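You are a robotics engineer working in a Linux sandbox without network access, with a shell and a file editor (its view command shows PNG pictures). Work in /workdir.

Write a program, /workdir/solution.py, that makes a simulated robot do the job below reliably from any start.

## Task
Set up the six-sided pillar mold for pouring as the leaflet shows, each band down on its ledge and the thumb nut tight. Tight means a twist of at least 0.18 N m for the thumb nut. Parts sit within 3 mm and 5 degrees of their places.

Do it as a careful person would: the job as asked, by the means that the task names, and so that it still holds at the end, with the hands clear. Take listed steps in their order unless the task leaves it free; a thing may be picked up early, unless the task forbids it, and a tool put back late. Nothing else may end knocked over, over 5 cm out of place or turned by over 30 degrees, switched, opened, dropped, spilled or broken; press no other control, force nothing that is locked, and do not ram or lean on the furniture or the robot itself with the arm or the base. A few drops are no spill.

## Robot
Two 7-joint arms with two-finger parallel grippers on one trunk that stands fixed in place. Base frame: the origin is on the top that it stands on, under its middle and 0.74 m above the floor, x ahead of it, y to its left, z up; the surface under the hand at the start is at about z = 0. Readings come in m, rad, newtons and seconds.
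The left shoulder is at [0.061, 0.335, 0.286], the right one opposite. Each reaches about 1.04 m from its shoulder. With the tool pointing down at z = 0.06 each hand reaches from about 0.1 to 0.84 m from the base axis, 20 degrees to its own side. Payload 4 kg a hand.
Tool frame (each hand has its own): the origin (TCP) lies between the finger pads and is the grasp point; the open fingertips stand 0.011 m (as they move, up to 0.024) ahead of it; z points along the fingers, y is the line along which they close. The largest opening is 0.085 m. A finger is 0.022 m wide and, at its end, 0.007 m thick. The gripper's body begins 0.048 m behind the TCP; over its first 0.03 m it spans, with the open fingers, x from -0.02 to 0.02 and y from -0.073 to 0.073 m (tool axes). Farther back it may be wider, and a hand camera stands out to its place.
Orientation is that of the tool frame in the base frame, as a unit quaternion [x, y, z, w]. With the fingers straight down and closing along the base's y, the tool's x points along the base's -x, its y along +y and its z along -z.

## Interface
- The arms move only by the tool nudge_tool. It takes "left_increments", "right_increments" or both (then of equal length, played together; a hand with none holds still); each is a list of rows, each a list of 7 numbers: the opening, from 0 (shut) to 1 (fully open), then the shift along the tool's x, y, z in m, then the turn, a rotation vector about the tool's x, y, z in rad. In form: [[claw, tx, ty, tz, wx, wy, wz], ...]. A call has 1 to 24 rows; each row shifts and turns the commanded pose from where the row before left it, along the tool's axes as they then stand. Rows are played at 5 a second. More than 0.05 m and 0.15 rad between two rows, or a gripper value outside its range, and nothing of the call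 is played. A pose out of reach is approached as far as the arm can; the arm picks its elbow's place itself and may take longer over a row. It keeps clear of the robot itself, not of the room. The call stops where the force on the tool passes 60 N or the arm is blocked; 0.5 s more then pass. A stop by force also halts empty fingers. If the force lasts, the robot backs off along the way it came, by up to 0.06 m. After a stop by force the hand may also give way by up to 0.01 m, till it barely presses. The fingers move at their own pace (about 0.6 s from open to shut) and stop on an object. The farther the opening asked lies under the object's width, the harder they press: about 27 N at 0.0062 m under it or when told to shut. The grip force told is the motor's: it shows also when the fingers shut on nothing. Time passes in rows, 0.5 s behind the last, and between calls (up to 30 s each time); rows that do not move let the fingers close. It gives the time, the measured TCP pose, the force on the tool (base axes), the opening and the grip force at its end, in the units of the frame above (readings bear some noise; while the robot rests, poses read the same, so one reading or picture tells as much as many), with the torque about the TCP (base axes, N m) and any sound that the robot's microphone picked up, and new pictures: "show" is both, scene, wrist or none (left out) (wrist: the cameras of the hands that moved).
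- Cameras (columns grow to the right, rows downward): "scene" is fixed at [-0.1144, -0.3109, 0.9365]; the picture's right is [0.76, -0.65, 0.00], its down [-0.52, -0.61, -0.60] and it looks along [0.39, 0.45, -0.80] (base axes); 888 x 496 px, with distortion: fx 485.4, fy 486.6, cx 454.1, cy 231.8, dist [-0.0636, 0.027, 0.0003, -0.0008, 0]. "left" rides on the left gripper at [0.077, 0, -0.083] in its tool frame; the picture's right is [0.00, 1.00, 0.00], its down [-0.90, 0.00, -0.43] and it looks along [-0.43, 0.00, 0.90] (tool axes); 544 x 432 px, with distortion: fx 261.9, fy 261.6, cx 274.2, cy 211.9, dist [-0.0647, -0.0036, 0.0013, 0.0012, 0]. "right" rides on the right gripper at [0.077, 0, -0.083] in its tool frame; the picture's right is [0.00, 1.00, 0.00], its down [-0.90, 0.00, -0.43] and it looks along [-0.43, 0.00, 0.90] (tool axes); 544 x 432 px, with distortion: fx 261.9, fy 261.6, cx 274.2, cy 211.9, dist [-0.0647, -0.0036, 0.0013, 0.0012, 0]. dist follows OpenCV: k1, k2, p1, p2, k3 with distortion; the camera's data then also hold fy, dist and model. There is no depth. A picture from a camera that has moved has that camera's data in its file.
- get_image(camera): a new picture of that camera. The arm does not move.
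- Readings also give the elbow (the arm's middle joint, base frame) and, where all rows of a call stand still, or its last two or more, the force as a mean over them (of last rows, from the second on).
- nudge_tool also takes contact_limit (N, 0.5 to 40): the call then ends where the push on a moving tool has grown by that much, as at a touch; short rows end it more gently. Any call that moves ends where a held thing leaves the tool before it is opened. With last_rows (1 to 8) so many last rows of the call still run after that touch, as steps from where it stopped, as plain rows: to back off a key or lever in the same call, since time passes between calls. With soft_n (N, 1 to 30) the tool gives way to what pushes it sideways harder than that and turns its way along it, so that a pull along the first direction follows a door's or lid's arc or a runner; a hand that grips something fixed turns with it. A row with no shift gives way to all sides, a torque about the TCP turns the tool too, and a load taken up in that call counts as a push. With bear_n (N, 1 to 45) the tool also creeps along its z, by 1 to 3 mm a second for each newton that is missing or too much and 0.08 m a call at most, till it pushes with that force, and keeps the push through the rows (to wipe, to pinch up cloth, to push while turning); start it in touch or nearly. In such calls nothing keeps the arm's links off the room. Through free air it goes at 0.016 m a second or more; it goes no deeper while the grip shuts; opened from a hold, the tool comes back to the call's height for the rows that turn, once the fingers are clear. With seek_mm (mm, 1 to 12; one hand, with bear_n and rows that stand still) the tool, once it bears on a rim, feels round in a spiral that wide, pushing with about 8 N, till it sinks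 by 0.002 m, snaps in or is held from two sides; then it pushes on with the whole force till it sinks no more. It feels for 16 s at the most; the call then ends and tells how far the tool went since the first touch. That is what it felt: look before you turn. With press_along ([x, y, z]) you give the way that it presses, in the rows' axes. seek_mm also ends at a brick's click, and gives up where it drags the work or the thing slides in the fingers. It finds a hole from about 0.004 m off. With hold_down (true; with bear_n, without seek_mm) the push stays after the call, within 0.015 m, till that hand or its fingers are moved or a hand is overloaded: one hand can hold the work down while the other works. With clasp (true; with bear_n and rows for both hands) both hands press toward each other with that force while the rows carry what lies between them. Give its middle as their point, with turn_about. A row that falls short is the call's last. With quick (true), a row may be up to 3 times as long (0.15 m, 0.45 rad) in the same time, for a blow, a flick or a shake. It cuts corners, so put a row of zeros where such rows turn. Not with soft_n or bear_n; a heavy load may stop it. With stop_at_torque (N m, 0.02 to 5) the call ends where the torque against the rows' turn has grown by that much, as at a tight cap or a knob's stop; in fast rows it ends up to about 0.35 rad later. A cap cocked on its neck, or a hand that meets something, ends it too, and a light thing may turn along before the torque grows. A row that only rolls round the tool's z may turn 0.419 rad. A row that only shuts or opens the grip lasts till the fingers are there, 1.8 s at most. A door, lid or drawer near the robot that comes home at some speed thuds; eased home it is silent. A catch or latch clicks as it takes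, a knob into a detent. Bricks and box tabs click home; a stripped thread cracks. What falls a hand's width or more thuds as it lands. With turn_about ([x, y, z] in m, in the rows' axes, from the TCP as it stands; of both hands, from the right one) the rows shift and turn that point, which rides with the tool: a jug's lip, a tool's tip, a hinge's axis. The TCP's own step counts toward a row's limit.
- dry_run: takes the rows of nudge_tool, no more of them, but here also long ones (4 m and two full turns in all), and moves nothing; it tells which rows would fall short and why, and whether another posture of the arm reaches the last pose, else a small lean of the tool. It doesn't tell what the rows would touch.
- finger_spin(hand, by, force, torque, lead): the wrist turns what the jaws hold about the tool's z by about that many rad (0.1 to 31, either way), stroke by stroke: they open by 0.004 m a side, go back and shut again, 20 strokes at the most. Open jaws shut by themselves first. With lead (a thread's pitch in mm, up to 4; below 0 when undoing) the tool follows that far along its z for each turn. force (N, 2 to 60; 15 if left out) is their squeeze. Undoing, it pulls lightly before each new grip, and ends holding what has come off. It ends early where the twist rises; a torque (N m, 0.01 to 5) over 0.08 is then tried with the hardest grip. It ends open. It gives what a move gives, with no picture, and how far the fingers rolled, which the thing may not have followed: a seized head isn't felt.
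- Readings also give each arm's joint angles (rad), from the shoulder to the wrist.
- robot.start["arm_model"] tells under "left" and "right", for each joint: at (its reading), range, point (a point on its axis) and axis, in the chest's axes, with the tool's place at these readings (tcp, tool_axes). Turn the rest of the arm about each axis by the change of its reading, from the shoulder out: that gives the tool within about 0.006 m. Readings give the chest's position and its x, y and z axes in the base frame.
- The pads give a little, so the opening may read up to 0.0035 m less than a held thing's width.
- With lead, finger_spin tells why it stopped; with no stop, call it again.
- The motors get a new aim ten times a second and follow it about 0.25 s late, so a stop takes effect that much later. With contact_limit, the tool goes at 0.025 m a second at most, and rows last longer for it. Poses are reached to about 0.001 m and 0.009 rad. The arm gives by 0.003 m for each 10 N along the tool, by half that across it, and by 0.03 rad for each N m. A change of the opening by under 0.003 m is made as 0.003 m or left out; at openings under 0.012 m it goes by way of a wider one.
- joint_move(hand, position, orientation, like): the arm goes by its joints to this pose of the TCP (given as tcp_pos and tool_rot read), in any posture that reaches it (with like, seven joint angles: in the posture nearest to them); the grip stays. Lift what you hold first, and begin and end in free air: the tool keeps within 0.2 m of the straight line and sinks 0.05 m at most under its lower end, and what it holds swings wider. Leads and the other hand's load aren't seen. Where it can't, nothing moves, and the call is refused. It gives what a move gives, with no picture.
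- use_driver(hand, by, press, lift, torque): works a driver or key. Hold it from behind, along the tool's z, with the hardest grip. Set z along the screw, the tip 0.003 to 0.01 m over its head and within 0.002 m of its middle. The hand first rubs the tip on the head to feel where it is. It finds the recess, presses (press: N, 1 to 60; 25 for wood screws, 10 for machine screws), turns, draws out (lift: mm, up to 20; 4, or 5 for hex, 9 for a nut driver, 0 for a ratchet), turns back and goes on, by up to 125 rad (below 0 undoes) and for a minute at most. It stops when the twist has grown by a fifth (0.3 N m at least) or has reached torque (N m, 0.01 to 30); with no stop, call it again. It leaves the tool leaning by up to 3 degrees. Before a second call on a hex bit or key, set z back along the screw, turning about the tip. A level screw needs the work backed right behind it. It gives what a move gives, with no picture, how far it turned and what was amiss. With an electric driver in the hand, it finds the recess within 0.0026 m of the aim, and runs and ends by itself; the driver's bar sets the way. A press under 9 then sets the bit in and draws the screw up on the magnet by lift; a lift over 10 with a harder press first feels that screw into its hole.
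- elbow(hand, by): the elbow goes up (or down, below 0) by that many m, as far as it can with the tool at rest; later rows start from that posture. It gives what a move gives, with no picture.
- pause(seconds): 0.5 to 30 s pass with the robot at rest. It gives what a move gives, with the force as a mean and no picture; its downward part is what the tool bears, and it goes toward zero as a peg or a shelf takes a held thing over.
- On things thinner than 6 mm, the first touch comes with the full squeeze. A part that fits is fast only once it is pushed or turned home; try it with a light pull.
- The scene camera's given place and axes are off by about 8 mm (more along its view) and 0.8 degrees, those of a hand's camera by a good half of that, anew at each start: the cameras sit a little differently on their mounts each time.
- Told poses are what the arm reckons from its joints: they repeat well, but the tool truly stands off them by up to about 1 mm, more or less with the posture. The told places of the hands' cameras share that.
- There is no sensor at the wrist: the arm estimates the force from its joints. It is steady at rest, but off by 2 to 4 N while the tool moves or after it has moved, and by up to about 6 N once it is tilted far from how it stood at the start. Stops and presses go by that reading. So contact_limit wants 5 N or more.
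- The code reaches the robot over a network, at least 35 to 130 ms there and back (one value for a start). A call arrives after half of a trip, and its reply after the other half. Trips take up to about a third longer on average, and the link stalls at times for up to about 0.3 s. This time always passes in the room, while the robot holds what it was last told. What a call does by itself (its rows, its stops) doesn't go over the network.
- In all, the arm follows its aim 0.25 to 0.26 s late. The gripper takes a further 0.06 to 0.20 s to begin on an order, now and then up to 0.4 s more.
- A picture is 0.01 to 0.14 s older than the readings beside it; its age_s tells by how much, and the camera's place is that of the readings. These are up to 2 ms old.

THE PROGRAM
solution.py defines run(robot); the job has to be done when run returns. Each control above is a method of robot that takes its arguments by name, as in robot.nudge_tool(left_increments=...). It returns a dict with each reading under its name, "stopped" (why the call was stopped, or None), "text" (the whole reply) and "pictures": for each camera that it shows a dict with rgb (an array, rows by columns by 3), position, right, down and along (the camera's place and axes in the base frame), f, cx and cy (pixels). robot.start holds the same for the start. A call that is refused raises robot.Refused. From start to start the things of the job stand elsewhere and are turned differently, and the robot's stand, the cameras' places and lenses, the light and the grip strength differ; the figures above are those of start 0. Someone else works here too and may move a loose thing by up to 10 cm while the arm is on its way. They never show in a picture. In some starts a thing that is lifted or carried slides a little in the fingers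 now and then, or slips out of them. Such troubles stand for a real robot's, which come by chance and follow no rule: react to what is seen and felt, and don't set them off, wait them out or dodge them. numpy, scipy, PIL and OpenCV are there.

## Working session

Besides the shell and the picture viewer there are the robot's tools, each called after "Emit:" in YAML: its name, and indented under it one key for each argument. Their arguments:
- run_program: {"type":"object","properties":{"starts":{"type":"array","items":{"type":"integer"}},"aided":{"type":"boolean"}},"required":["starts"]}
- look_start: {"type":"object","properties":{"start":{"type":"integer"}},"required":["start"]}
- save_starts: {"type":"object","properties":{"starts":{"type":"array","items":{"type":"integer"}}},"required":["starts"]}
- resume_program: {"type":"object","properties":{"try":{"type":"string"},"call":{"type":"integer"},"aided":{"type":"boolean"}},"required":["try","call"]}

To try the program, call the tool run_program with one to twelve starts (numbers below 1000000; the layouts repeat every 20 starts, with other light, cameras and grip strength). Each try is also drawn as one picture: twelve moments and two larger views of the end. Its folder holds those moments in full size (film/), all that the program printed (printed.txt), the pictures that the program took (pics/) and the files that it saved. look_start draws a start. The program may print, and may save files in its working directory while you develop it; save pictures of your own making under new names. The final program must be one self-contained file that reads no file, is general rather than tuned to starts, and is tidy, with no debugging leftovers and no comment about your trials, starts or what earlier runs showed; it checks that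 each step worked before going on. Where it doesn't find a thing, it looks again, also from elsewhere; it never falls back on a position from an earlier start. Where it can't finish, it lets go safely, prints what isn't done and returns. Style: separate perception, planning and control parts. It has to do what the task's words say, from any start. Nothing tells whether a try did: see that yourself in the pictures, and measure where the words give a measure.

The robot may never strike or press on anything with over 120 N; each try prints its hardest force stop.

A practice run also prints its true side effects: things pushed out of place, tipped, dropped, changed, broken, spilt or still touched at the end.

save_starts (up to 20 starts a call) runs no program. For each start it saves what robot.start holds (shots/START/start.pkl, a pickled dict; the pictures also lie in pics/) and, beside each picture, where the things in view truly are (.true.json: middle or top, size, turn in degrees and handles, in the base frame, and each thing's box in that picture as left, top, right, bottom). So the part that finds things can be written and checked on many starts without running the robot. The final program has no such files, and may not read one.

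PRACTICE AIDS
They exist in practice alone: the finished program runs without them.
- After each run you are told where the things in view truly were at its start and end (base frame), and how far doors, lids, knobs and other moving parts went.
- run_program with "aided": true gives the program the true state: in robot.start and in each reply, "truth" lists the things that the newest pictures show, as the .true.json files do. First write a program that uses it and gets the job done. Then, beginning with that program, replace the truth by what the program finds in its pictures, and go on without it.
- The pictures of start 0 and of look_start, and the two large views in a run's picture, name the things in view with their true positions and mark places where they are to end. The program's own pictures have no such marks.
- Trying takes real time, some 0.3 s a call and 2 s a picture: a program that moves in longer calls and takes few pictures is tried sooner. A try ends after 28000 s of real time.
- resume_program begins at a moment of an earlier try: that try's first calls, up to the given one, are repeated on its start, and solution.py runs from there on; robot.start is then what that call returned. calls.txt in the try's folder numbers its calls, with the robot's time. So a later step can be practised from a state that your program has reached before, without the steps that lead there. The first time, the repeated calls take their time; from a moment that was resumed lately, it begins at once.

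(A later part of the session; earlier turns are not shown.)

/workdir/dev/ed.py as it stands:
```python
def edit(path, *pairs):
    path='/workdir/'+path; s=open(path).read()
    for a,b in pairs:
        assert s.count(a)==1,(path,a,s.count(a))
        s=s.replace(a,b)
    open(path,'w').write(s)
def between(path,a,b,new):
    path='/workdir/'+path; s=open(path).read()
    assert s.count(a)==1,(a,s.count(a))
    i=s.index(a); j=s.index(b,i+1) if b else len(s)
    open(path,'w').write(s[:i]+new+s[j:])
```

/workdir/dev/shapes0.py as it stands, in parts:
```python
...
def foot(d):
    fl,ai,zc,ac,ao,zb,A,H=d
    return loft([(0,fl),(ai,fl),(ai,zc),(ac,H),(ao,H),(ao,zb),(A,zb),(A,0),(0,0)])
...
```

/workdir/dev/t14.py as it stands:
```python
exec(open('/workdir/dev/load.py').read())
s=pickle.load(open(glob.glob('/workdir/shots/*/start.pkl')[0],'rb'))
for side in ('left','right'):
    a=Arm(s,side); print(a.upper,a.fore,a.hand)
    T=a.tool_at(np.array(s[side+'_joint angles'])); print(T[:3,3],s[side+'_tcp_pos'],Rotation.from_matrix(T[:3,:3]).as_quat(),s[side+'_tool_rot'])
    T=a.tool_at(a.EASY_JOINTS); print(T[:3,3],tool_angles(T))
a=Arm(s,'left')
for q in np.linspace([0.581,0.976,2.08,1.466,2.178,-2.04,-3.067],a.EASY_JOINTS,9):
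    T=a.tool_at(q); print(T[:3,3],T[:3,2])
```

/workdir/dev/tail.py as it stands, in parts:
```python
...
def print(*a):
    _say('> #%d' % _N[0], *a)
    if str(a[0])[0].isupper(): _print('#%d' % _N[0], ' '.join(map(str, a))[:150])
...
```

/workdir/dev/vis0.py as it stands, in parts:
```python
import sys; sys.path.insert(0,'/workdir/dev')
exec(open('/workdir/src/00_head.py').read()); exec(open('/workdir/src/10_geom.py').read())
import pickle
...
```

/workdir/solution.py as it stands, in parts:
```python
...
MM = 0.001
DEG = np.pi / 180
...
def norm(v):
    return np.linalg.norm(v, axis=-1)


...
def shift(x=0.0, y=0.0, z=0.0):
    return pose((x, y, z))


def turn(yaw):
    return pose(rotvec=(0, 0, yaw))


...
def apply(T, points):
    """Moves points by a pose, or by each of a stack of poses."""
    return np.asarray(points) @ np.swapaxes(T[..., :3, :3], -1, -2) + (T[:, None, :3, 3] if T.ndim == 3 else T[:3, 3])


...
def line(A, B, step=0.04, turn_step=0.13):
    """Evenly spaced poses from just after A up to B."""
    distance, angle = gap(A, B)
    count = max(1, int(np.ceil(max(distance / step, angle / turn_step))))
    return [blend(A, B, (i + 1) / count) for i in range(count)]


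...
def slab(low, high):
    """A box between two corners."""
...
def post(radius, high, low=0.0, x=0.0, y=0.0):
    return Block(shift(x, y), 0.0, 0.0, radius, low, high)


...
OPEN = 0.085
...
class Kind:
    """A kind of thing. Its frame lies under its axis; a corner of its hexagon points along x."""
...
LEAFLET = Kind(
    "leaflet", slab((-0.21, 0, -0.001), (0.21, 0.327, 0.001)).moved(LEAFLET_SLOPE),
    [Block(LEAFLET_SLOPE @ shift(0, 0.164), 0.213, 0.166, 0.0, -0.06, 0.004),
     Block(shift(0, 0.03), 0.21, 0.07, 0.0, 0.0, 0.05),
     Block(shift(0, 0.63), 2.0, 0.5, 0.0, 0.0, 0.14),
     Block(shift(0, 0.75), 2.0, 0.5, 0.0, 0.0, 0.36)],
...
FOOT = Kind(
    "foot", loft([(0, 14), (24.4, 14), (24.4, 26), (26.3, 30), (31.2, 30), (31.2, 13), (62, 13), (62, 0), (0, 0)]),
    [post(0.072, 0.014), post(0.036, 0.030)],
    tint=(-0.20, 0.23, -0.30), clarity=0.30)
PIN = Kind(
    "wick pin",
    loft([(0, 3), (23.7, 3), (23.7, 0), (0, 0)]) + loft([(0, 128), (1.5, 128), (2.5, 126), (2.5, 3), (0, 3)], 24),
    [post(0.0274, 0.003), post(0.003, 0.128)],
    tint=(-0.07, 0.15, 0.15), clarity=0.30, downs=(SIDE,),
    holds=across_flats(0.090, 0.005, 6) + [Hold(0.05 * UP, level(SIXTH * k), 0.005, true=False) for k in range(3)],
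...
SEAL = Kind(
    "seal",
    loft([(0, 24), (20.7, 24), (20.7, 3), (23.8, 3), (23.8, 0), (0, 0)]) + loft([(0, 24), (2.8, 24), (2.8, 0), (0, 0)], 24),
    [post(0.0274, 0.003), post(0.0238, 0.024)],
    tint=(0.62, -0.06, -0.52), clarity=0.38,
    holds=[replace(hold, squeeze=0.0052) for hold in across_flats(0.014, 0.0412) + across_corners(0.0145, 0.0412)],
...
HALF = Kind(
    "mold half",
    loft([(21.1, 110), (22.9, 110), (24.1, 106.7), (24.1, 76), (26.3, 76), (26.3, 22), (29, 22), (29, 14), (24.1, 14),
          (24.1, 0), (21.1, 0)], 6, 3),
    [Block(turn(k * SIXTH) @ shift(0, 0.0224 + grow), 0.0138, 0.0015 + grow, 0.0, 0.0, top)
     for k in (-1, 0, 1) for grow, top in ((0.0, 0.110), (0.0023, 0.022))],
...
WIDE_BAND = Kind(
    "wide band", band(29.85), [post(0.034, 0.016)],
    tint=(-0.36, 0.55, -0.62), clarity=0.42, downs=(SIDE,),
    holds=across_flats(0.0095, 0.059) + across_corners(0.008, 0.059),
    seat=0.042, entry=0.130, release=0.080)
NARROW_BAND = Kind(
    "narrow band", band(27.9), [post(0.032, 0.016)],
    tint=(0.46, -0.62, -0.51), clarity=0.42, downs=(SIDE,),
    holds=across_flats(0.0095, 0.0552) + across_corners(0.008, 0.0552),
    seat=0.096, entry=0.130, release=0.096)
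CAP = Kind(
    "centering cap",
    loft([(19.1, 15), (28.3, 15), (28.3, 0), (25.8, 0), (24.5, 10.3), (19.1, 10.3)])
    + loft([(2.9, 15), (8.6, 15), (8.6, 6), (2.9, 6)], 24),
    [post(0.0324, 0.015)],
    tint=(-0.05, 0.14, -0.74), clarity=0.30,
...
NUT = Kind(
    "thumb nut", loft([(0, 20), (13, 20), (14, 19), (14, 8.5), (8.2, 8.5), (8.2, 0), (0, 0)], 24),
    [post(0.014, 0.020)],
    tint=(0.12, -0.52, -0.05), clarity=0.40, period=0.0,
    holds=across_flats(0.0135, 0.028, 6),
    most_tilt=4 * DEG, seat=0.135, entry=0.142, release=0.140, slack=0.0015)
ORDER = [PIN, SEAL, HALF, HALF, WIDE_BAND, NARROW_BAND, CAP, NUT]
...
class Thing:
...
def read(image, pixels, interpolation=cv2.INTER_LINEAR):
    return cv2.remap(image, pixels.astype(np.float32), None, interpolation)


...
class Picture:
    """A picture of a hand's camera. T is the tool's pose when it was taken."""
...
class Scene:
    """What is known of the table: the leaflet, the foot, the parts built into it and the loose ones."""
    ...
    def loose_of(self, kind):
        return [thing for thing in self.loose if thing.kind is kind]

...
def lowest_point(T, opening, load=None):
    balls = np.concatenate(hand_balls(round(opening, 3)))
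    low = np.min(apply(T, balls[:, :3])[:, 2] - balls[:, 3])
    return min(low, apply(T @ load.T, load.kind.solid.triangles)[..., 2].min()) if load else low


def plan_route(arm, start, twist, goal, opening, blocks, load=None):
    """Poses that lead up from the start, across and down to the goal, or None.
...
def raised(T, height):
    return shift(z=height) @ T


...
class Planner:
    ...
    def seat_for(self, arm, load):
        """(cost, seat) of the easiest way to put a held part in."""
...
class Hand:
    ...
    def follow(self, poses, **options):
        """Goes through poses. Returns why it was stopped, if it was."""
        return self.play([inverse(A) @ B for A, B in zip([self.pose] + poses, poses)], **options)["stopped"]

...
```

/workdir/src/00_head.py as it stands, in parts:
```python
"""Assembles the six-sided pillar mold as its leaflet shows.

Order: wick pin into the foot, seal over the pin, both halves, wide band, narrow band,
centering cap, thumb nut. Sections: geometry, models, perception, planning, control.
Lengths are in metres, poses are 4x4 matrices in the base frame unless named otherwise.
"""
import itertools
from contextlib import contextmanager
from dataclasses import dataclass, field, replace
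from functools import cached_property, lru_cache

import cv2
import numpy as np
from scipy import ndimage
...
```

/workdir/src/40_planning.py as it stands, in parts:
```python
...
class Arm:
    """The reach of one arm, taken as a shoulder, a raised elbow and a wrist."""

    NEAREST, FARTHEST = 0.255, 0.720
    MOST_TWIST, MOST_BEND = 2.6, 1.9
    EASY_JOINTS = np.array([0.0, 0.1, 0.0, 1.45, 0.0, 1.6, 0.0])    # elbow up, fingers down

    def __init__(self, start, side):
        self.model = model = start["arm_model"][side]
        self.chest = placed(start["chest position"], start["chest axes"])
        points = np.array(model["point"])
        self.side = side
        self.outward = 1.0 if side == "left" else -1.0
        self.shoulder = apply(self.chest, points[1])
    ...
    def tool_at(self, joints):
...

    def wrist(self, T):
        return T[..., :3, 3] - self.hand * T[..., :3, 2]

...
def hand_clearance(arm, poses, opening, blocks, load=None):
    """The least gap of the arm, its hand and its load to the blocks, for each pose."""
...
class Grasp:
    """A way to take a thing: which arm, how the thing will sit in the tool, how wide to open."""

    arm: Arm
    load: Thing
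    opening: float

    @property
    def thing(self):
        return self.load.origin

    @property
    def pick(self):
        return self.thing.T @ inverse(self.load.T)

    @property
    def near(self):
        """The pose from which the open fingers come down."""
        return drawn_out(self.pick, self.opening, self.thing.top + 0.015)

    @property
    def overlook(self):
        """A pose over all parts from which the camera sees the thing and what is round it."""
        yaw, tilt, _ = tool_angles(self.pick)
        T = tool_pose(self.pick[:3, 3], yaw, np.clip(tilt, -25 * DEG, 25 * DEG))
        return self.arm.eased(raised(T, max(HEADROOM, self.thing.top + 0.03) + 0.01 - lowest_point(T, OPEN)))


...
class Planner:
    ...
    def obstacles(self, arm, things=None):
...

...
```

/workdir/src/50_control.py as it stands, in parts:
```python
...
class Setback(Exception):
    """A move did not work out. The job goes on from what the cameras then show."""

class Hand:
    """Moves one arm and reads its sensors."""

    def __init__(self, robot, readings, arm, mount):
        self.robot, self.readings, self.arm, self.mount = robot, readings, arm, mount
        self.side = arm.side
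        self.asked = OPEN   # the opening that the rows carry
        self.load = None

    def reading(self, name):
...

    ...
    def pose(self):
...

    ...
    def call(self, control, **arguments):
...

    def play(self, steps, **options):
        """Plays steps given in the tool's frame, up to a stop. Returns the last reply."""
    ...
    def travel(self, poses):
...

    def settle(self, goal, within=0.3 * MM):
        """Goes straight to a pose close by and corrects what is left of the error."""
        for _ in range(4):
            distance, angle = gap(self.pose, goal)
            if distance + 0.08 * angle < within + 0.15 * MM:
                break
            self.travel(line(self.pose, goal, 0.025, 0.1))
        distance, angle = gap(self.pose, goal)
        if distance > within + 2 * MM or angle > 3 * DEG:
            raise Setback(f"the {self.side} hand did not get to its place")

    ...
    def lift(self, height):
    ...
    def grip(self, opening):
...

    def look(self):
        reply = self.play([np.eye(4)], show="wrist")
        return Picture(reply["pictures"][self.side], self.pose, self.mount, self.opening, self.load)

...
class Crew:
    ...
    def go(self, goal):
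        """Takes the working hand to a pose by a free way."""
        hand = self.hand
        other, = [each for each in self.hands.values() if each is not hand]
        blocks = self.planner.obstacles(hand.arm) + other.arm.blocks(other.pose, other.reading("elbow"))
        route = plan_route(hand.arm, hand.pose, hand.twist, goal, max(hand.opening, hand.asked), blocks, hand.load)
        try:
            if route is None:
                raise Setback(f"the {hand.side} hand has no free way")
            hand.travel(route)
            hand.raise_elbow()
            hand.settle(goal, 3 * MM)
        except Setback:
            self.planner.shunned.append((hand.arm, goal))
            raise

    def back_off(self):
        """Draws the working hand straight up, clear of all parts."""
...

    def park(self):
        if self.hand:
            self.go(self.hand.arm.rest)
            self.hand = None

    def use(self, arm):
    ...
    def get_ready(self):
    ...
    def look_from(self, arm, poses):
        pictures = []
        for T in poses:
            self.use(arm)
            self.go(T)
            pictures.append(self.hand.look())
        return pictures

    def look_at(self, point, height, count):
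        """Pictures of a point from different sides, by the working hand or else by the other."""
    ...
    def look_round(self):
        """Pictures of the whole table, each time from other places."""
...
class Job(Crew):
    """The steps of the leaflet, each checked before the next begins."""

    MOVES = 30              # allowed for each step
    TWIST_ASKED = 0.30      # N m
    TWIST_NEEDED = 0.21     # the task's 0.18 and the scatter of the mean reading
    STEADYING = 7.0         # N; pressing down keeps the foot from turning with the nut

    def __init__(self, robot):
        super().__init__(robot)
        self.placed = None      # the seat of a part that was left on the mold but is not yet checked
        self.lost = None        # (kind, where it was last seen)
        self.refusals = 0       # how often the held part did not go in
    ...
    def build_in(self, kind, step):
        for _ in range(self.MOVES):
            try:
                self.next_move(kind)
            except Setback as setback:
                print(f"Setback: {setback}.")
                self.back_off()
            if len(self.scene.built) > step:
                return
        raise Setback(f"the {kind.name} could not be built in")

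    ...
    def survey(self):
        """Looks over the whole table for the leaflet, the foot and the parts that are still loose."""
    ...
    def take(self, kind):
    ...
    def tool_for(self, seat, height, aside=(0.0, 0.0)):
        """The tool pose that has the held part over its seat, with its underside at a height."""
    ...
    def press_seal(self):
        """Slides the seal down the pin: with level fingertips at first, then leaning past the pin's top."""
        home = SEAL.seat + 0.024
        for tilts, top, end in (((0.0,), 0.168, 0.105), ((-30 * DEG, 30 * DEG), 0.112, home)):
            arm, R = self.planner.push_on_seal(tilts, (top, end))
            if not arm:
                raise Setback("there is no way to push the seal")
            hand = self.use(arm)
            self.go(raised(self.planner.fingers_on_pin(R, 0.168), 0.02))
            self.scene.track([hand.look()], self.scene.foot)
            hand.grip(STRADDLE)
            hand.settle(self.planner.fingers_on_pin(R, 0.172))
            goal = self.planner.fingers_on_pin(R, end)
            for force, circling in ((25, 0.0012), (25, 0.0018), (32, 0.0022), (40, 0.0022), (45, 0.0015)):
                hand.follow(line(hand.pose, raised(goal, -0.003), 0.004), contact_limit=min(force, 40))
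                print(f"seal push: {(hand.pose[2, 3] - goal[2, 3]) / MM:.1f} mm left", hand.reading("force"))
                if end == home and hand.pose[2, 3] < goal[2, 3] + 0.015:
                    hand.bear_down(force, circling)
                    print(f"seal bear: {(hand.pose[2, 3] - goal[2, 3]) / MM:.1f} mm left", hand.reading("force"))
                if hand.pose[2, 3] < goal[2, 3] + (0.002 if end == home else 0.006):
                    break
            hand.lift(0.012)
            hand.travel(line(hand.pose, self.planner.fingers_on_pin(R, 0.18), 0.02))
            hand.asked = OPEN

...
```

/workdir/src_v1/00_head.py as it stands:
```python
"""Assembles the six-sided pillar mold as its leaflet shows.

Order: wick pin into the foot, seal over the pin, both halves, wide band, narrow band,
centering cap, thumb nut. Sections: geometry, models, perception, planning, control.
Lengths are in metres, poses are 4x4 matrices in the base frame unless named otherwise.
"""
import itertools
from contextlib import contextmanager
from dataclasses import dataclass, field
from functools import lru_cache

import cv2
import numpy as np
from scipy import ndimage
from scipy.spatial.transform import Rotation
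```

```bash
cd /workdir; python - <<'E'
exec(open('dev/ed.py').read())
edit('src/40_planning.py',
('np.array([0.0, 0.1, 0.0, 1.45, 0.0, 1.6, 0.0])','np.array([0.0, -0.25, 0.0, 1.9, 0.0, 1.5, 0.0])'))
edit('src/50_control.py',
('''    @property
    def twist(self):
        joints = self.reading("joint angles")
        return -self.arm.outward * (joints[6] + joints[4] * np.cos(joints[5]))
''','''    @property
    def joints(self):
        return self.reading("joint angles")

    @property
    def twist(self):
        return -self.arm.outward * (self.joints[6] + self.joints[4] * np.cos(self.joints[5]))
'''),
('''    def look(self):
''','''    def take_posture(self, joints):
        T = self.arm.tool_at(joints)
        self.call("joint_move", hand=self.side, position=T[:3, 3].tolist(),
                  orientation=Rotation.from_matrix(T[:3, :3]).as_quat().tolist(), like=joints.tolist())

    def look(self):
'''),
('''    def park(self):
''','''    def untangle(self):
        """If the working hand's wrist has turned over, takes the arm by its joints to an easy posture."""
        hand = self.hand
        if hand and abs(hand.joints[4]) > 2.0:
            self.back_off()
            hand.lift(0.33 - hand.pose[2, 3])
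            postures = np.linspace(hand.joints, hand.arm.EASY_JOINTS, 6)[1:]
            poses = [hand.arm.tool_at(joints) for joints in postures]
            if hand_clearance(hand.arm, poses, OPEN, self.planner.obstacles(hand.arm), hand.load).min() > 0.02:
                for joints in postures:
                    hand.take_posture(joints)

    def park(self):
'''))
E
python dev/t14.py | tail -11
cat src/*.py > solution.py; cat >> solution.py <<'E'

def run(robot):
    np.set_printoptions(precision=3, suppress=True, linewidth=200)
    job = Job(robot); job.scene.leaflet = Thing(LEAFLET, shift(0.613, 0.158) @ turn(-93 * DEG))
    hand = job.hand = list(job.hands.values())[0]; hand.asked = 0.0; hand.load = Thing(NUT, np.eye(4), NUT.holds[0])
    f = Hand.take_posture
    def g(self, q):
        f(self, q); print(q, self.joints, self.pose[:3, 3], self.readings['stopped'], self.readings['time_s'])
    Hand.take_posture = g
    job.untangle()
    job.park(); print(hand.joints)
E
```

```text
[ 0.549 -0.38   0.249] [0.5487, -0.3795, 0.2488] [0.001 1.    0.    0.002] [0.0, 1.0, 0.0, 0.001]
[ 0.267 -0.329  0.359] [-0.     0.008 -0.   ]
[0.472 0.412 0.348] [ 0.013  0.004 -1.   ]
[0.593 0.477 0.353] [ 0.443  0.008 -0.897]
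[0.688 0.531 0.414] [ 0.785  0.068 -0.615]
[0.716 0.6   0.488] [ 0.91   0.258 -0.325]
[0.68  0.663 0.514] [ 0.834  0.5   -0.233]
[0.609 0.675 0.476] [ 0.67   0.628 -0.395]
[0.524 0.605 0.41 ] [ 0.494  0.536 -0.685]
[0.416 0.471 0.364] [ 0.287  0.269 -0.919]
[0.267 0.329 0.359] [-0.008  0.    -1.   ]
```

Emit:
resume_program:
  try: "025_start202"
  call: 361
  aided: true

```text
start 202: the program crashed; ended at 611 s after 3 calls; force stops 0; side effects: hm half2 is still touched; picture: runs/027_start202/film.png
truly, at the start (base frame, m): mold foot middle [0.393, 0.024, 0.015], turned -71.0 degrees; wick pin middle [0.404, 0.206, 0.064], turned 93.0 degrees; mold seal middle [0.313, 0.289, 0.012], turned -161.0 degrees; mold half middle [0.262, 0.11, 0.055], turned 84.0 degrees; mold half middle [0.334, 0.446, 0.055], turned 71.0 degrees; wide band middle [0.246, -0.013, 0.008], turned 2.0 degrees; narrow band middle [0.111, -0.028, 0.008], turned -36.0 degrees; centering cap middle [0.474, -0.166, 0.008], turned 177.0 degrees; thumb nut middle [0.151, 0.102, 0.01], turned 83.0 degrees; leaflet middle [0.613, 0.158, 0.133], turned -93.0 degrees
truly, at the end (base frame, m): mold foot middle [0.393, 0.024, 0.015], turned -72.0 degrees; wick pin middle [0.393, 0.025, 0.078], turned -11.0 degrees; mold seal middle [0.394, 0.025, 0.029], turned -131.0 degrees; mold half middle [0.364, 0.006, 0.076], turned 112.0 degrees; mold half middle [0.773, 0.626, 0.479], turned 52.0 degrees; wide band middle [0.246, -0.013, 0.008], turned 2.0 degrees; narrow band middle [0.111, -0.028, 0.008], turned -36.0 degrees; centering cap middle [0.474, -0.166, 0.008], turned 177.0 degrees; thumb nut middle [0.151, 0.102, 0.01], turned 83.0 degrees
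[ 0.465  0.731  1.664  1.553  1.742 -1.332 -2.454] [ 0.471  0.698  1.625  1.555  1.778 -1.285 -2.463] [0.656 0.509 0.385] None 607.8
[ 0.349  0.486  1.248  1.64   1.307 -0.624 -1.84 ] [ 0.311  0.449  1.159  1.635  1.33  -0.565 -1.819] [0.714 0.615 0.498] None 610.9
Traceback (most recent call last):
  File "solution.py", line 1476, in call
    reply = getattr(self.robot, control)(**arguments)
Refused: it found no way there; nothing moved

During handling of the above exception, another exception occurred:

Traceback (most recent call last):
  File "solution.py", line 2004, in run
    job.untangle()
    ~~~~~~~~~~~~^^
  File "solution.py", line 1603, in untangle
    hand.take_posture(joints)
    ~~~~~~~~~~~~~~~~~^^^^^^^^
  File "solution.py", line 2002, in g
    f(self, q); print(q, self.joints, self.pose[:3, 3], self.readings['stopped'], self.readings['time_s'])
    ~^^^^^^^^^
  File "solution.py", line 1539, in take_posture
    self.call("joint_move", hand=self.side, position=T[:3, 3].tolist(),
    ~~~~~~~~~^^^^^^^^^^^^^^^^^^^^^^^^^^^^^^^^^^^^^^^^^^^^^^^^^^^^^^^^^^
  File "solution.py", line 1478, in call
    raise Setback(f"{control} was refused: {refusal}")
<run_path>.Setback: joint_move was refused: it found no way there; nothing moved
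```

```bash
cd /workdir; cat src/*.py > solution.py; cat >> solution.py <<'E'

def run(robot):
    np.set_printoptions(precision=3, suppress=True, linewidth=200)
    job = Job(robot); job.scene.leaflet = Thing(LEAFLET, shift(0.613, 0.158) @ turn(-93 * DEG))
    hand = job.hand = list(job.hands.values())[0]; hand.asked = 0.0; hand.load = Thing(NUT, np.eye(4), NUT.holds[0])
    f = Hand.take_posture
    def g(self, q):
        try: f(self, q)
        except Setback as e: print(e)
        print(q, self.arm.tool_at(q)[:3, 3], self.joints, self.pose[:3, 3], self.readings['stopped'], self.readings['time_s'])
    Hand.take_posture = g
    job.untangle()
    job.park(); print(hand.joints)
E
```

```text
(no output)
```

Emit:
resume_program:
  try: "025_start202"
  call: 361
  aided: true

```text
start 202: the program ran to its end; ended at 616 s after 7 calls; force stops 0; side effects: hm half2 is still touched; picture: runs/028_start202/film.png
truly, at the start (base frame, m): mold foot middle [0.393, 0.024, 0.015], turned -71.0 degrees; wick pin middle [0.404, 0.206, 0.064], turned 93.0 degrees; mold seal middle [0.313, 0.289, 0.012], turned -161.0 degrees; mold half middle [0.262, 0.11, 0.055], turned 84.0 degrees; mold half middle [0.334, 0.446, 0.055], turned 71.0 degrees; wide band middle [0.246, -0.013, 0.008], turned 2.0 degrees; narrow band middle [0.111, -0.028, 0.008], turned -36.0 degrees; centering cap middle [0.474, -0.166, 0.008], turned 177.0 degrees; thumb nut middle [0.151, 0.102, 0.01], turned 83.0 degrees; leaflet middle [0.613, 0.158, 0.133], turned -93.0 degrees
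truly, at the end (base frame, m): mold foot middle [0.393, 0.024, 0.015], turned -72.0 degrees; wick pin middle [0.393, 0.025, 0.078], turned -11.0 degrees; mold seal middle [0.394, 0.025, 0.029], turned -131.0 degrees; mold half middle [0.364, 0.006, 0.076], turned 112.0 degrees; mold half middle [0.352, 0.5, 0.357], turned 29.0 degrees; wide band middle [0.246, -0.013, 0.008], turned 2.0 degrees; narrow band middle [0.111, -0.028, 0.008], turned -36.0 degrees; centering cap middle [0.474, -0.166, 0.008], turned 177.0 degrees; thumb nut middle [0.151, 0.102, 0.01], turned 83.0 degrees
[ 0.465  0.731  1.664  1.553  1.742 -1.332 -2.454] [0.657 0.509 0.385] [ 0.471  0.698  1.625  1.555  1.778 -1.285 -2.463] [0.656 0.509 0.385] None 607.8
[ 0.349  0.486  1.248  1.64   1.307 -0.624 -1.84 ] [0.713 0.615 0.498] [ 0.309  0.45   1.166  1.637  1.321 -0.578 -1.81 ] [0.713 0.616 0.498] None 610.9
joint_move was refused: it found no way there; nothing moved
[ 0.232  0.24   0.832  1.726  0.871  0.084 -1.227] [0.624 0.679 0.487] [ 0.309  0.45   1.166  1.637  1.321 -0.578 -1.81 ] [0.713 0.616 0.498] None 610.9
joint_move was refused: it found no way there; nothing moved
[ 0.116 -0.005  0.416  1.813  0.436  0.792 -0.613] [0.485 0.556 0.387] [ 0.309  0.45   1.166  1.637  1.321 -0.578 -1.81 ] [0.713 0.616 0.498] None 610.9
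joint_move was refused: it found no way there; nothing moved
[ 0.   -0.25  0.    1.9   0.    1.5   0.  ] [0.267 0.329 0.359] [ 0.309  0.45   1.166  1.637  1.321 -0.578 -1.81 ] [0.713 0.616 0.498] None 610.9
[ 0.625  0.113  1.356  1.463  3.025 -1.655 -2.922]
```

View /workdir/runs/027_start202/film.png

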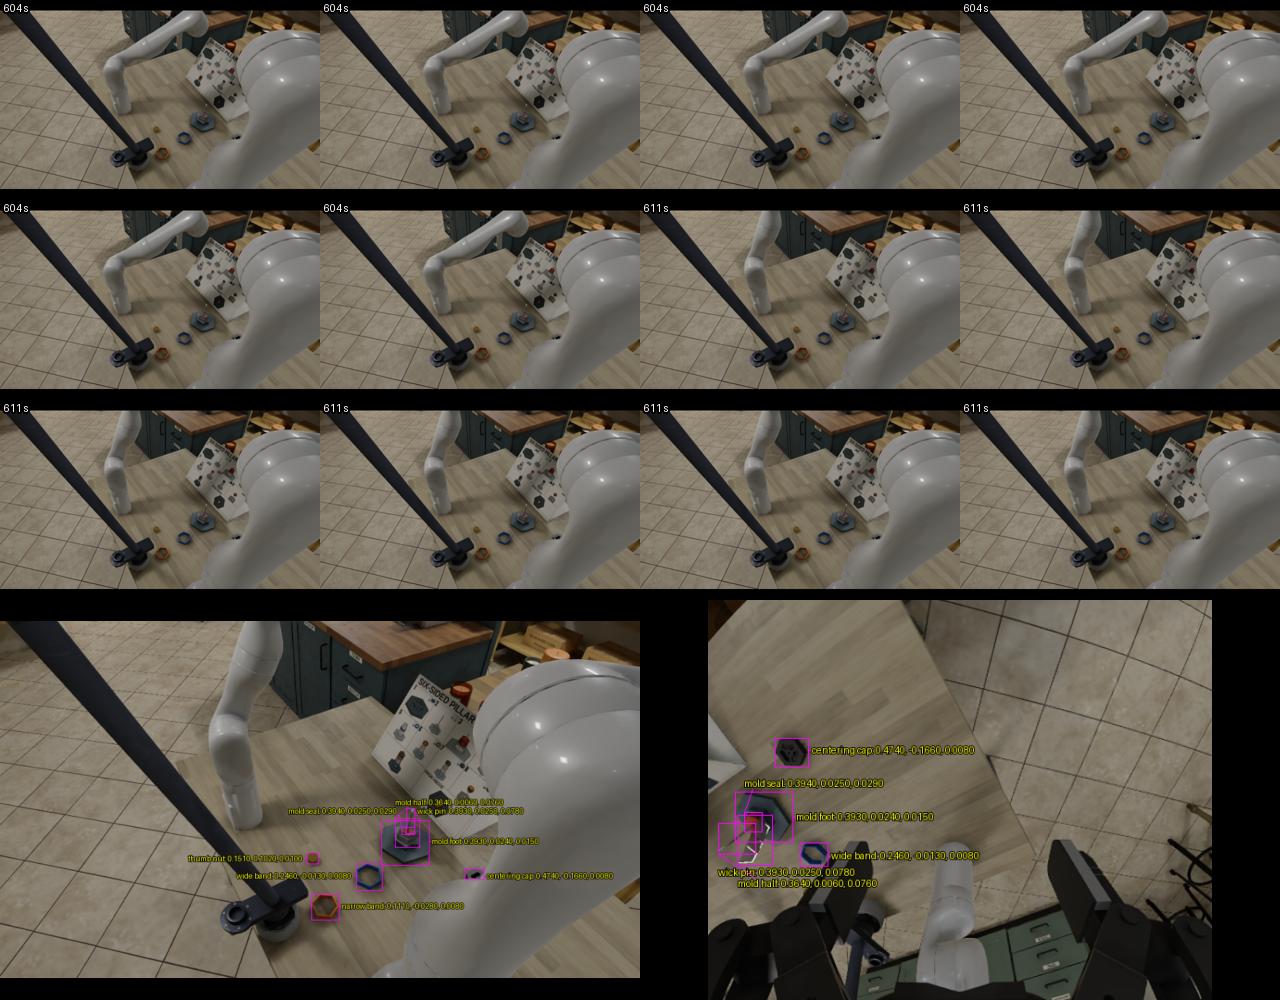

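```bash
cd /workdir; cat src/*.py > solution.py; cat >> solution.py <<'E'

def run(robot):
    np.set_printoptions(precision=3, suppress=True, linewidth=200)
    job = Job(robot); job.scene.leaflet = Thing(LEAFLET, shift(0.613, 0.158) @ turn(-93 * DEG))
    hand = job.hand = list(job.hands.values())[0]; hand.asked = 0.0; hand.load = Thing(NUT, np.eye(4), NUT.holds[0])
    arm = hand.arm
    def g(q):
        q = np.array(q, float)
        try: hand.take_posture(q)
        except Setback as e: print(e)
        print(q, arm.tool_at(q)[:3, 3], hand.joints, hand.pose[:3, 3], hand.readings['stopped'], hand.readings['time_s'])
    q0 = hand.joints
    for j6 in (-1.3, -0.6, 0.6, 1.3):
        q = hand.joints; q[5] = j6; q[6] = -2.5; g(q)
    for q in np.linspace(hand.joints, arm.EASY_JOINTS, 6)[1:]: g(q)
    job.park(); print(hand.joints)
E
```

```text
(no output)
```

Emit:
resume_program:
  try: "025_start202"
  call: 361
  aided: true

```text
start 202: the program ran to its end; ended at 632 s after 10 calls; force stops 0; side effects: hm half2 is still touched; picture: runs/029_start202/film.png
truly, at the start (base frame, m): mold foot middle [0.393, 0.024, 0.015], turned -71.0 degrees; wick pin middle [0.404, 0.206, 0.064], turned 93.0 degrees; mold seal middle [0.313, 0.289, 0.012], turned -161.0 degrees; mold half middle [0.262, 0.11, 0.055], turned 84.0 degrees; mold half middle [0.334, 0.446, 0.055], turned 71.0 degrees; wide band middle [0.246, -0.013, 0.008], turned 2.0 degrees; narrow band middle [0.111, -0.028, 0.008], turned -36.0 degrees; centering cap middle [0.474, -0.166, 0.008], turned 177.0 degrees; thumb nut middle [0.151, 0.102, 0.01], turned 83.0 degrees; leaflet middle [0.613, 0.158, 0.133], turned -93.0 degrees
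truly, at the end (base frame, m): mold foot middle [0.393, 0.024, 0.015], turned -72.0 degrees; wick pin middle [0.393, 0.025, 0.078], turned -11.0 degrees; mold seal middle [0.394, 0.025, 0.029], turned -131.0 degrees; mold half middle [0.364, 0.006, 0.076], turned 112.0 degrees; mold half middle [0.348, 0.5, 0.359], turned 29.0 degrees; wide band middle [0.246, -0.013, 0.008], turned 2.0 degrees; narrow band middle [0.111, -0.028, 0.008], turned -36.0 degrees; centering cap middle [0.474, -0.166, 0.008], turned 177.0 degrees; thumb nut middle [0.151, 0.102, 0.01], turned 83.0 degrees
[ 0.581  0.976  2.08   1.466  2.178 -1.3   -2.5  ] [0.547 0.606 0.431] [ 0.581  0.976  2.079  1.464  2.18  -1.297 -2.505] [0.547 0.606 0.431] None 607.8
[ 0.581  0.976  2.079  1.464  2.18  -0.6   -2.5  ] [0.581 0.696 0.62 ] [ 0.569  0.993  2.105  1.463  2.131 -0.627 -2.468] [0.582 0.696 0.62 ] None 610.5
[ 0.569  0.993  2.105  1.463  2.131  0.6   -2.5  ] [0.508 0.544 0.935] [ 0.702  0.564  1.548  1.468  2.34   1.082 -2.042] [0.508 0.545 0.934] None 616.2
[ 0.702  0.564  1.548  1.468  2.34   1.3   -2.5  ] [0.46  0.503 0.953] [ 0.693  0.503  1.45   1.468  2.393  1.356 -2.435] [0.459 0.503 0.954] None 618.1
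[ 0.554  0.352  1.16   1.554  1.914  1.385 -1.948] [0.375 0.676 0.818] [ 0.536  0.344  1.127  1.552  1.923  1.401 -1.941] [0.375 0.676 0.818] None 620.7
[ 0.416  0.202  0.87   1.641  1.436  1.414 -1.461] [0.325 0.73  0.631] [ 0.405  0.197  0.853  1.646  1.443  1.417 -1.464] [0.325 0.73  0.63 ] None 622.9
[ 0.277  0.051  0.58   1.727  0.957  1.442 -0.974] [0.309 0.662 0.469] [ 0.323  0.051  0.627  1.73   0.955  1.44  -0.976] [0.309 0.661 0.469] None 625.1
[ 0.139 -0.099  0.29   1.814  0.479  1.471 -0.487] [0.3   0.511 0.38 ] [ 0.124 -0.099  0.279  1.813  0.476  1.471 -0.482] [0.3   0.511 0.38 ] None 627.4
[ 0.   -0.25  0.    1.9   0.    1.5   0.  ] [0.267 0.329 0.359] [ 0.002 -0.251  0.002  1.901  0.     1.499 -0.002] [0.267 0.329 0.359] None 629.6
[-0.279  0.061  0.298  1.435 -0.01   1.649  0.077]
```

```bash
cd /workdir; python - <<'E'
exec(open('dev/ed.py').read())
edit('src/50_control.py',
('''            postures = np.linspace(hand.joints, hand.arm.EASY_JOINTS, 6)[1:]
''','''            easy = hand.arm.EASY_JOINTS
            tucked = np.concatenate([easy[:4], hand.joints[4:]])
            postures = [*np.linspace(hand.joints, tucked, 4)[1:], *np.linspace(tucked, easy, 6)[1:]]
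'''),
('''                    hand.take_posture(joints)
''','''                    with suppress(Setback):
                        hand.take_posture(joints)
'''))
edit('src/00_head.py',('import contextmanager','import contextmanager, suppress'))
E
cat src/*.py > solution.py; cat >> solution.py <<'E'

def run(robot):
    np.set_printoptions(precision=3, suppress=True, linewidth=200)
    job = Job(robot); job.scene.leaflet = Thing(LEAFLET, shift(0.613, 0.158) @ turn(-93 * DEG))
    hand = job.hand = list(job.hands.values())[0]; hand.asked = 0.0; hand.load = Thing(NUT, np.eye(4), NUT.holds[0])
    f = Hand.take_posture
    def g(self, q):
        try: f(self, q)
        except Setback as e: print(e)
        print(q, self.arm.tool_at(q)[:3, 3], self.joints, self.pose[:3, 3], self.readings['stopped'], self.readings['time_s'])
    Hand.take_posture = g
    job.untangle()
    job.park(); print(hand.joints)
E
```

```text
(no output)
```

Emit:
resume_program:
  try: "025_start202"
  call: 361
  aided: true

```text
start 202: the program ran to its end; ended at 627 s after 11 calls; force stops 0; side effects: hm half2 is still touched; picture: runs/030_start202/film.png
truly, at the start (base frame, m): mold foot middle [0.393, 0.024, 0.015], turned -71.0 degrees; wick pin middle [0.404, 0.206, 0.064], turned 93.0 degrees; mold seal middle [0.313, 0.289, 0.012], turned -161.0 degrees; mold half middle [0.262, 0.11, 0.055], turned 84.0 degrees; mold half middle [0.334, 0.446, 0.055], turned 71.0 degrees; wide band middle [0.246, -0.013, 0.008], turned 2.0 degrees; narrow band middle [0.111, -0.028, 0.008], turned -36.0 degrees; centering cap middle [0.474, -0.166, 0.008], turned 177.0 degrees; thumb nut middle [0.151, 0.102, 0.01], turned 83.0 degrees; leaflet middle [0.613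, 0.158, 0.133], turned -93.0 degrees
truly, at the end (base frame, m): mold foot middle [0.393, 0.024, 0.015], turned -72.0 degrees; wick pin middle [0.393, 0.025, 0.078], turned -11.0 degrees; mold seal middle [0.394, 0.025, 0.029], turned -131.0 degrees; mold half middle [0.364, 0.006, 0.076], turned 112.0 degrees; mold half middle [0.35, 0.5, 0.356], turned 29.0 degrees; wide band middle [0.246, -0.013, 0.008], turned 2.0 degrees; narrow band middle [0.111, -0.028, 0.008], turned -36.0 degrees; centering cap middle [0.474, -0.166, 0.008], turned 177.0 degrees; thumb nut middle [0.151, 0.102, 0.01], turned 83.0 degrees
[ 0.387  0.567  1.387  1.611  2.178 -2.04  -3.067] [0.445 0.317 0.359] [ 0.389  0.576  1.401  1.614  2.171 -2.053 -3.056] [0.445 0.317 0.359] None 607.4
[ 0.194  0.159  0.693  1.755  2.178 -2.04  -3.067] [0.335 0.193 0.475] [ 0.234  0.162  0.744  1.758  2.175 -2.047 -3.063] [0.335 0.193 0.475] None 609.8
joint_move was refused: it found no way there; nothing moved
[ 0.    -0.25   0.     1.9    2.178 -2.04  -3.067] [0.117 0.103 0.522] [ 0.234  0.162  0.744  1.758  2.175 -2.047 -3.063] [0.335 0.193 0.475] None 609.8
[ 0.    -0.25   0.     1.9    1.742 -1.332 -2.454] [0.338 0.033 0.611] [ 0.023 -0.25   0.014  1.897  1.749 -1.323 -2.457] [0.339 0.033 0.611] None 612.8
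[ 0.    -0.25   0.     1.9    1.307 -0.624 -1.84 ] [0.524 0.154 0.695] [ 0.002 -0.251  0.002  1.902  1.3   -0.623 -1.834] [0.523 0.155 0.695] None 616.0
joint_move was refused: it found no way there; nothing moved
[ 0.    -0.25   0.     1.9    0.871  0.084 -1.227] [0.575 0.349 0.627] [ 0.002 -0.251  0.002  1.902  1.3   -0.623 -1.834] [0.523 0.155 0.695] None 616.0
joint_move was refused: it found no way there; nothing moved
[ 0.    -0.25   0.     1.9    0.436  0.792 -0.613] [0.47  0.422 0.452] [ 0.002 -0.251  0.002  1.902  1.3   -0.623 -1.834] [0.523 0.155 0.695] None 616.0
joint_move was refused: it found no way there; nothing moved
[ 0.   -0.25  0.    1.9   0.    1.5   0.  ] [0.267 0.329 0.359] [ 0.002 -0.251  0.002  1.902  1.3   -0.623 -1.834] [0.523 0.155 0.695] None 616.0
[ 0.531  0.094  1.229  1.456  3.051 -1.651 -2.957]
```

```bash
cd /workdir; cat src/*.py > solution.py; cat >> solution.py <<'E'

def run(robot):
    np.set_printoptions(precision=3, suppress=True, linewidth=200)
    job = Job(robot); job.scene.leaflet = Thing(LEAFLET, shift(0.613, 0.158) @ turn(-93 * DEG))
    hand = job.hand = list(job.hands.values())[0]; hand.asked = 0.0; hand.load = Thing(NUT, np.eye(4), NUT.holds[0])
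    arm = hand.arm
    def show(): print(hand.joints, hand.pose[:3, 3], hand.readings['stopped'], hand.readings['time_s'])
    def g(q):
        try: hand.take_posture(q)
        except Setback as e: print(e)
        show()
    easy = arm.EASY_JOINTS
    mid = np.concatenate([easy[:4], [hand.joints[4] / 2, -0.7, hand.joints[6] / 2]])
    for q in np.linspace(hand.joints, mid, 4)[1:]: g(q)
    q = hand.joints; over = q * (1, 1, 1, 1, 1, -1, 1)
    hand.follow([arm.tool_at(x) for x in np.linspace(q, over, 16)[1:]]); show()
    hand.follow([arm.tool_at(x) for x in np.linspace(hand.joints, easy, 24)[1:]]); show()
    job.park(); print(hand.joints)
E
```

```text
(no output)
```

Emit:
resume_program:
  try: "025_start202"
  call: 361
  aided: true

```text
start 202: the program ran to its end; ended at 625 s after 6 calls; force stops 0; side effects: none; picture: runs/031_start202/film.png
truly, at the start (base frame, m): mold foot middle [0.393, 0.024, 0.015], turned -71.0 degrees; wick pin middle [0.404, 0.206, 0.064], turned 93.0 degrees; mold seal middle [0.313, 0.289, 0.012], turned -161.0 degrees; mold half middle [0.262, 0.11, 0.055], turned 84.0 degrees; mold half middle [0.334, 0.446, 0.055], turned 71.0 degrees; wide band middle [0.246, -0.013, 0.008], turned 2.0 degrees; narrow band middle [0.111, -0.028, 0.008], turned -36.0 degrees; centering cap middle [0.474, -0.166, 0.008], turned 177.0 degrees; thumb nut middle [0.151, 0.102, 0.01], turned 83.0 degrees; leaflet middle [0.613, 0.158, 0.133], turned -93.0 degrees
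truly, at the end (base frame, m): mold foot middle [0.393, 0.024, 0.015], turned -72.0 degrees; wick pin middle [0.393, 0.025, 0.078], turned -11.0 degrees; mold seal middle [0.394, 0.025, 0.029], turned -131.0 degrees; mold half middle [0.364, 0.006, 0.076], turned 112.0 degrees; mold half middle [0.138, 0.52, 0.013], turned 54.0 degrees; wide band middle [0.246, -0.013, 0.008], turned 2.0 degrees; narrow band middle [0.111, -0.028, 0.008], turned -36.0 degrees; centering cap middle [0.474, -0.166, 0.008], turned 177.0 degrees; thumb nut middle [0.151, 0.102, 0.01], turned 83.0 degrees
[ 0.379  0.536  1.337  1.611  1.847 -1.55  -2.567] [0.605 0.381 0.372] None 607.9
[ 0.173  0.154  0.663  1.758  1.454 -1.134 -2.042] [0.64  0.285 0.57 ] None 610.4
[ 0.012 -0.25   0.01   1.897  1.093 -0.698 -1.531] [0.512 0.152 0.742] None 613.0
[ 0.063 -0.25   0.045  1.894  1.094  0.717 -1.532] [0.499 0.504 0.558] None 616.7
[ 0.435 -0.278  0.297  1.911  0.084  1.501 -0.154] [0.267 0.329 0.359] stopped in row 23 (left hand): the held thing left the tool; the commanded pose is now the measured one 621.9
[ 0.073  0.059  0.693  1.449 -0.042  1.646  0.117]
```

```bash
cd /workdir; python - <<'E'
exec(open('dev/ed.py').read())
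between('src/50_control.py','    def untangle(self):','    def park(self):','''    def untangle(self):
        """If the working hand's wrist has turned over, takes the arm back to an easy posture."""
        hand = self.hand
        if hand and abs(hand.joints[4]) > 2.0:
            hand.lift(0.33 - hand.pose[2, 3])
            postures, poses = hand.arm.way_to_ease(hand.joints)
            whole = [*map(hand.arm.tool_at, postures), *poses]
            if hand_clearance(hand.arm, whole, OPEN, self.planner.obstacles(hand.arm), hand.load).min() > 0.02:
                with suppress(Setback):
                    for joints in postures:
                        hand.take_posture(joints)
                    hand.travel(line(hand.pose, poses[0]) + poses[1:])

''')
edit('src/50_control.py',
('''        hand = self.hand
        other, = [each for each in self.hands.values() if each is not hand]
''','''        hand = self.hand
        if not hand.load:
            self.untangle()
        other, = [each for each in self.hands.values() if each is not hand]
'''),
('''                print(f"Setback: {setback}.")
                self.back_off()
''','''                print(f"Setback: {setback}.")
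                self.back_off()
                self.untangle()
'''))
edit('src/40_planning.py',
('''    def wrist(self, T):
''','''    def way_to_ease(self, joints):
        """Postures that bring the elbow up, and the tool poses that then swing the wrist through straight."""
        bent, over = (np.array([*self.EASY_JOINTS[:4], joints[4] / 2, bend, joints[6] / 2])
                      for bend in (np.copysign(0.7, joints[5]), 0.7))
        swing = [*np.linspace(bent, over, 16), *np.linspace(over, self.EASY_JOINTS, 24)[1:]]
        return np.linspace(joints, bent, 4)[1:], [self.tool_at(posture) for posture in swing]

    def wrist(self, T):
'''))
E
cat src/*.py > solution.py; cat >> solution.py <<'E'

def run(robot):
    np.set_printoptions(precision=3, suppress=True, linewidth=200)
    job = Job(robot); job.scene.leaflet = Thing(LEAFLET, shift(0.613, 0.158) @ turn(-93 * DEG))
    hand = job.hand = list(job.hands.values())[0]; hand.asked = 0.0; hand.load = Thing(NUT, np.eye(4), NUT.holds[0])
    job.untangle(); print(hand.joints, hand.readings['stopped'])
    job.park(); print(hand.joints)
E
```

```text
(no output)
```

Emit:
resume_program:
  try: "025_start202"
  call: 361
  aided: true

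```text
start 202: the program ran to its end; ended at 625 s after 6 calls; force stops 0; side effects: hm half2 is still touched; picture: runs/032_start202/film.png
truly, at the start (base frame, m): mold foot middle [0.393, 0.024, 0.015], turned -71.0 degrees; wick pin middle [0.404, 0.206, 0.064], turned 93.0 degrees; mold seal middle [0.313, 0.289, 0.012], turned -161.0 degrees; mold half middle [0.262, 0.11, 0.055], turned 84.0 degrees; mold half middle [0.334, 0.446, 0.055], turned 71.0 degrees; wide band middle [0.246, -0.013, 0.008], turned 2.0 degrees; narrow band middle [0.111, -0.028, 0.008], turned -36.0 degrees; centering cap middle [0.474, -0.166, 0.008], turned 177.0 degrees; thumb nut middle [0.151, 0.102, 0.01], turned 83.0 degrees; leaflet middle [0.613, 0.158, 0.133], turned -93.0 degrees
truly, at the end (base frame, m): mold foot middle [0.393, 0.024, 0.015], turned -72.0 degrees; wick pin middle [0.393, 0.025, 0.078], turned -11.0 degrees; mold seal middle [0.394, 0.025, 0.029], turned -131.0 degrees; mold half middle [0.364, 0.006, 0.076], turned 112.0 degrees; mold half middle [0.352, 0.502, 0.357], turned 29.0 degrees; wide band middle [0.246, -0.013, 0.008], turned 2.0 degrees; narrow band middle [0.111, -0.028, 0.008], turned -36.0 degrees; centering cap middle [0.474, -0.166, 0.008], turned 177.0 degrees; thumb nut middle [0.151, 0.102, 0.01], turned 83.0 degrees
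[ 0.435 -0.278  0.295  1.911  0.086  1.504 -0.154] None
[ 0.072  0.065  0.695  1.447 -0.044  1.648  0.117]
```

```bash
cd /workdir; python - <<'E'
exec(open('dev/ed.py').read())
edit('src/50_control.py',
('''            for force, circling in ((25, 0.0012), (25, 0.0018), (32, 0.0022), (40, 0.0022), (45, 0.0015)):
                hand.follow(line(hand.pose, raised(goal, -0.003), 0.004), contact_limit=min(force, 40))
                print(f"seal push: {(hand.pose[2, 3] - goal[2, 3]) / MM:.1f} mm left", hand.reading("force"))
                if end == home and hand.pose[2, 3] < goal[2, 3] + 0.015:
''','''            for force, circling in ((25, 0.0012), (32, 0.0018), (40, 0.0022), (45, 0.0022), (45, 0.0015)):
                if end > home or hand.pose[2, 3] > goal[2, 3] + 0.015:
                    hand.follow(line(hand.pose, raised(goal, -0.003), 0.004), contact_limit=25)
                    print(f"seal push: {(hand.pose[2, 3] - goal[2, 3]) / MM:.1f} mm left", hand.reading("force"))
                if end == home and hand.pose[2, 3] < goal[2, 3] + 0.015:
'''),
('''        pictures = []
        for T in poses:
            self.use(arm)
            self.go(T)
            pictures.append(self.hand.look())
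        return pictures
''','''        """Pictures from those of the poses that the hand gets to."""
        pictures = []
        for T in poses:
            hand = self.use(arm)
            try:
                self.go(raised(T, lowest_point(T, OPEN) - lowest_point(T, OPEN, hand.load)))
                pictures.append(hand.look())
            except Missed as setback:
                print(f"Leaving out a view: {setback}.")
        return pictures
'''),
('''class Hand:
''','''class Missed(Setback):
    """A hand does not get to a pose, though nothing has stopped it."""


class Hand:
'''),
('''raise Setback(f"the {self.side} hand did not get''','''raise Missed(f"the {self.side} hand did not get'''),
('''raise Setback(f"the {hand.side} hand has no free way")''','''raise Missed(f"the {hand.side} hand has no free way")'''),
('''    MOVES = 30              # allowed for each step
''','''    MOVES, SURVEYS = 30, 4  # allowed for each step
'''),
('''        for _ in range(self.MOVES):
            try:
''','''        surveys = self.surveys + self.SURVEYS
        for _ in range(self.MOVES):
            if self.surveys > surveys:
                break
            try:
'''))
E
cat > dev/collect2.py <<'E'

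# ---- drop collection ----
import pickle, traceback
_REC = []; _LAST = []
_look = Hand.look
def _l(self):
    reply = self.play([np.eye(4)], show="wrist")
    d = dict(reply['pictures'][self.side]); d.update(hand=self.side, tcp=self.pose, opening=self.opening, truth=reply.get('truth'), mount=self.mount.T)
    _LAST.append(d)
    return Picture(reply["pictures"][self.side], self.pose, self.mount, self.opening, self.load)
Hand.look = _l
Scene.pin_tip = property(lambda s: apply(s.built[0].T, (0, 0, 0.128)) if s.built else np.array([0, 0, 0.142]))
_TN = {FOOT: 'mold foot', PIN: 'wick pin', SEAL: 'mold seal', HALF: 'mold half', WIDE_BAND: 'wide band', NARROW_BAND: 'narrow band', CAP: 'centering cap', NUT: 'thumb nut'}
def run(robot):
    rng = np.random.default_rng(int(robot.start['pictures']['scene']['rgb'].sum()))
    np.set_printoptions(precision=3, suppress=True, linewidth=200)
    job = Job(robot); sc = job.scene; junk = []
    try:
        job.get_ready(); job.survey()
        k = int(rng.choice([0, 0, 0, 0, 2]))
        for step in range(k): job.build_in(ORDER[step], step)
        rest = ORDER[k:]; rest = [rest[i] for i in rng.permutation(len(rest))]
        for kind in rest:
            try:
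                if not sc.loose_of(kind): continue
                job.take(kind); hand = job.hand
                seat = job.planner.seat_for(hand.arm, hand.load)[1]
                goal = job.tool_for(seat, 0.156) if seat is not None else raised(shift(*(sc.foot.middle - hand.pose[:3, 3]) * (1, 1, 0)) @ hand.pose, 0.16)
                route = plan_route(hand.arm, hand.pose, hand.twist, goal, hand.opening, job.planner.obstacles(hand.arm), hand.load)
                i = int(rng.integers(2, len(route) - 1))
                hand.travel(route[:i]); hand.asked = min(OPEN, hand.load.hold.width + 0.02); hand.follow(route[i:i + 2]); hand.grip(OPEN)
                point = apply(hand.pose, hand.load.middle); hand.load = None; job.back_off()
                del _LAST[:]; job.look_at(point * (1, 1, 0), 0.28, 4); wide = list(_LAST)
                def mine(shots):
                    c = [t for s in shots for t in s['truth'] if t['name'] == _TN[kind]]
                    c = [t for t in c if not any(norm(np.array(t['centre']) - o.middle) < 0.02 for o in sc.loose + sc.mold if o.kind is kind or o.kind.name == 'junk ' + kind.name)]
                    return c[-1] if c else None
                t = mine(wide)
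                if not t:
                    del _LAST[:]; job.look_round(); wide += list(_LAST); t = mine(wide)
                close = []
                if t and t['centre'][2] > 0:
                    del _LAST[:]; job.look_at(np.array(t['centre']), max(0.18, t['centre'][2] + 0.15), 3); close = list(_LAST)
                _REC.append(dict(kind=kind.name, point=point, truth=t, wide=wide, close=close, scene=[(x.kind.name, x.T) for x in sc.things]))
                print(kind.name, i, len(route), point, t and (t['centre'], t['tilt']))
                if t:
                    h = 0.06 if kind in (PIN, HALF) else 0.035
                    sc.loose.append(Thing(Kind('junk ' + kind.name, slab((-.001,) * 3, (.001,) * 3), [post(h, t['centre'][2] + 0.005, -0.05)], (0, 0, 0), 0.0), shift(*t['centre'])))
            except Setback as e:
                print('Setback', kind.name, e); job.lost = None
                if job.hand and job.hand.load: job.hand.load = None; job.hand.grip(OPEN)
                job.back_off()
    except Exception:
        print(traceback.format_exc()[-700:])
    pickle.dump(_REC, open('drops.pkl', 'wb'))
E
cat src/*.py dev/collect2.py > solution.py; python -m pyflakes solution.py
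```

```text
python3.13: No module named pyflakes
```

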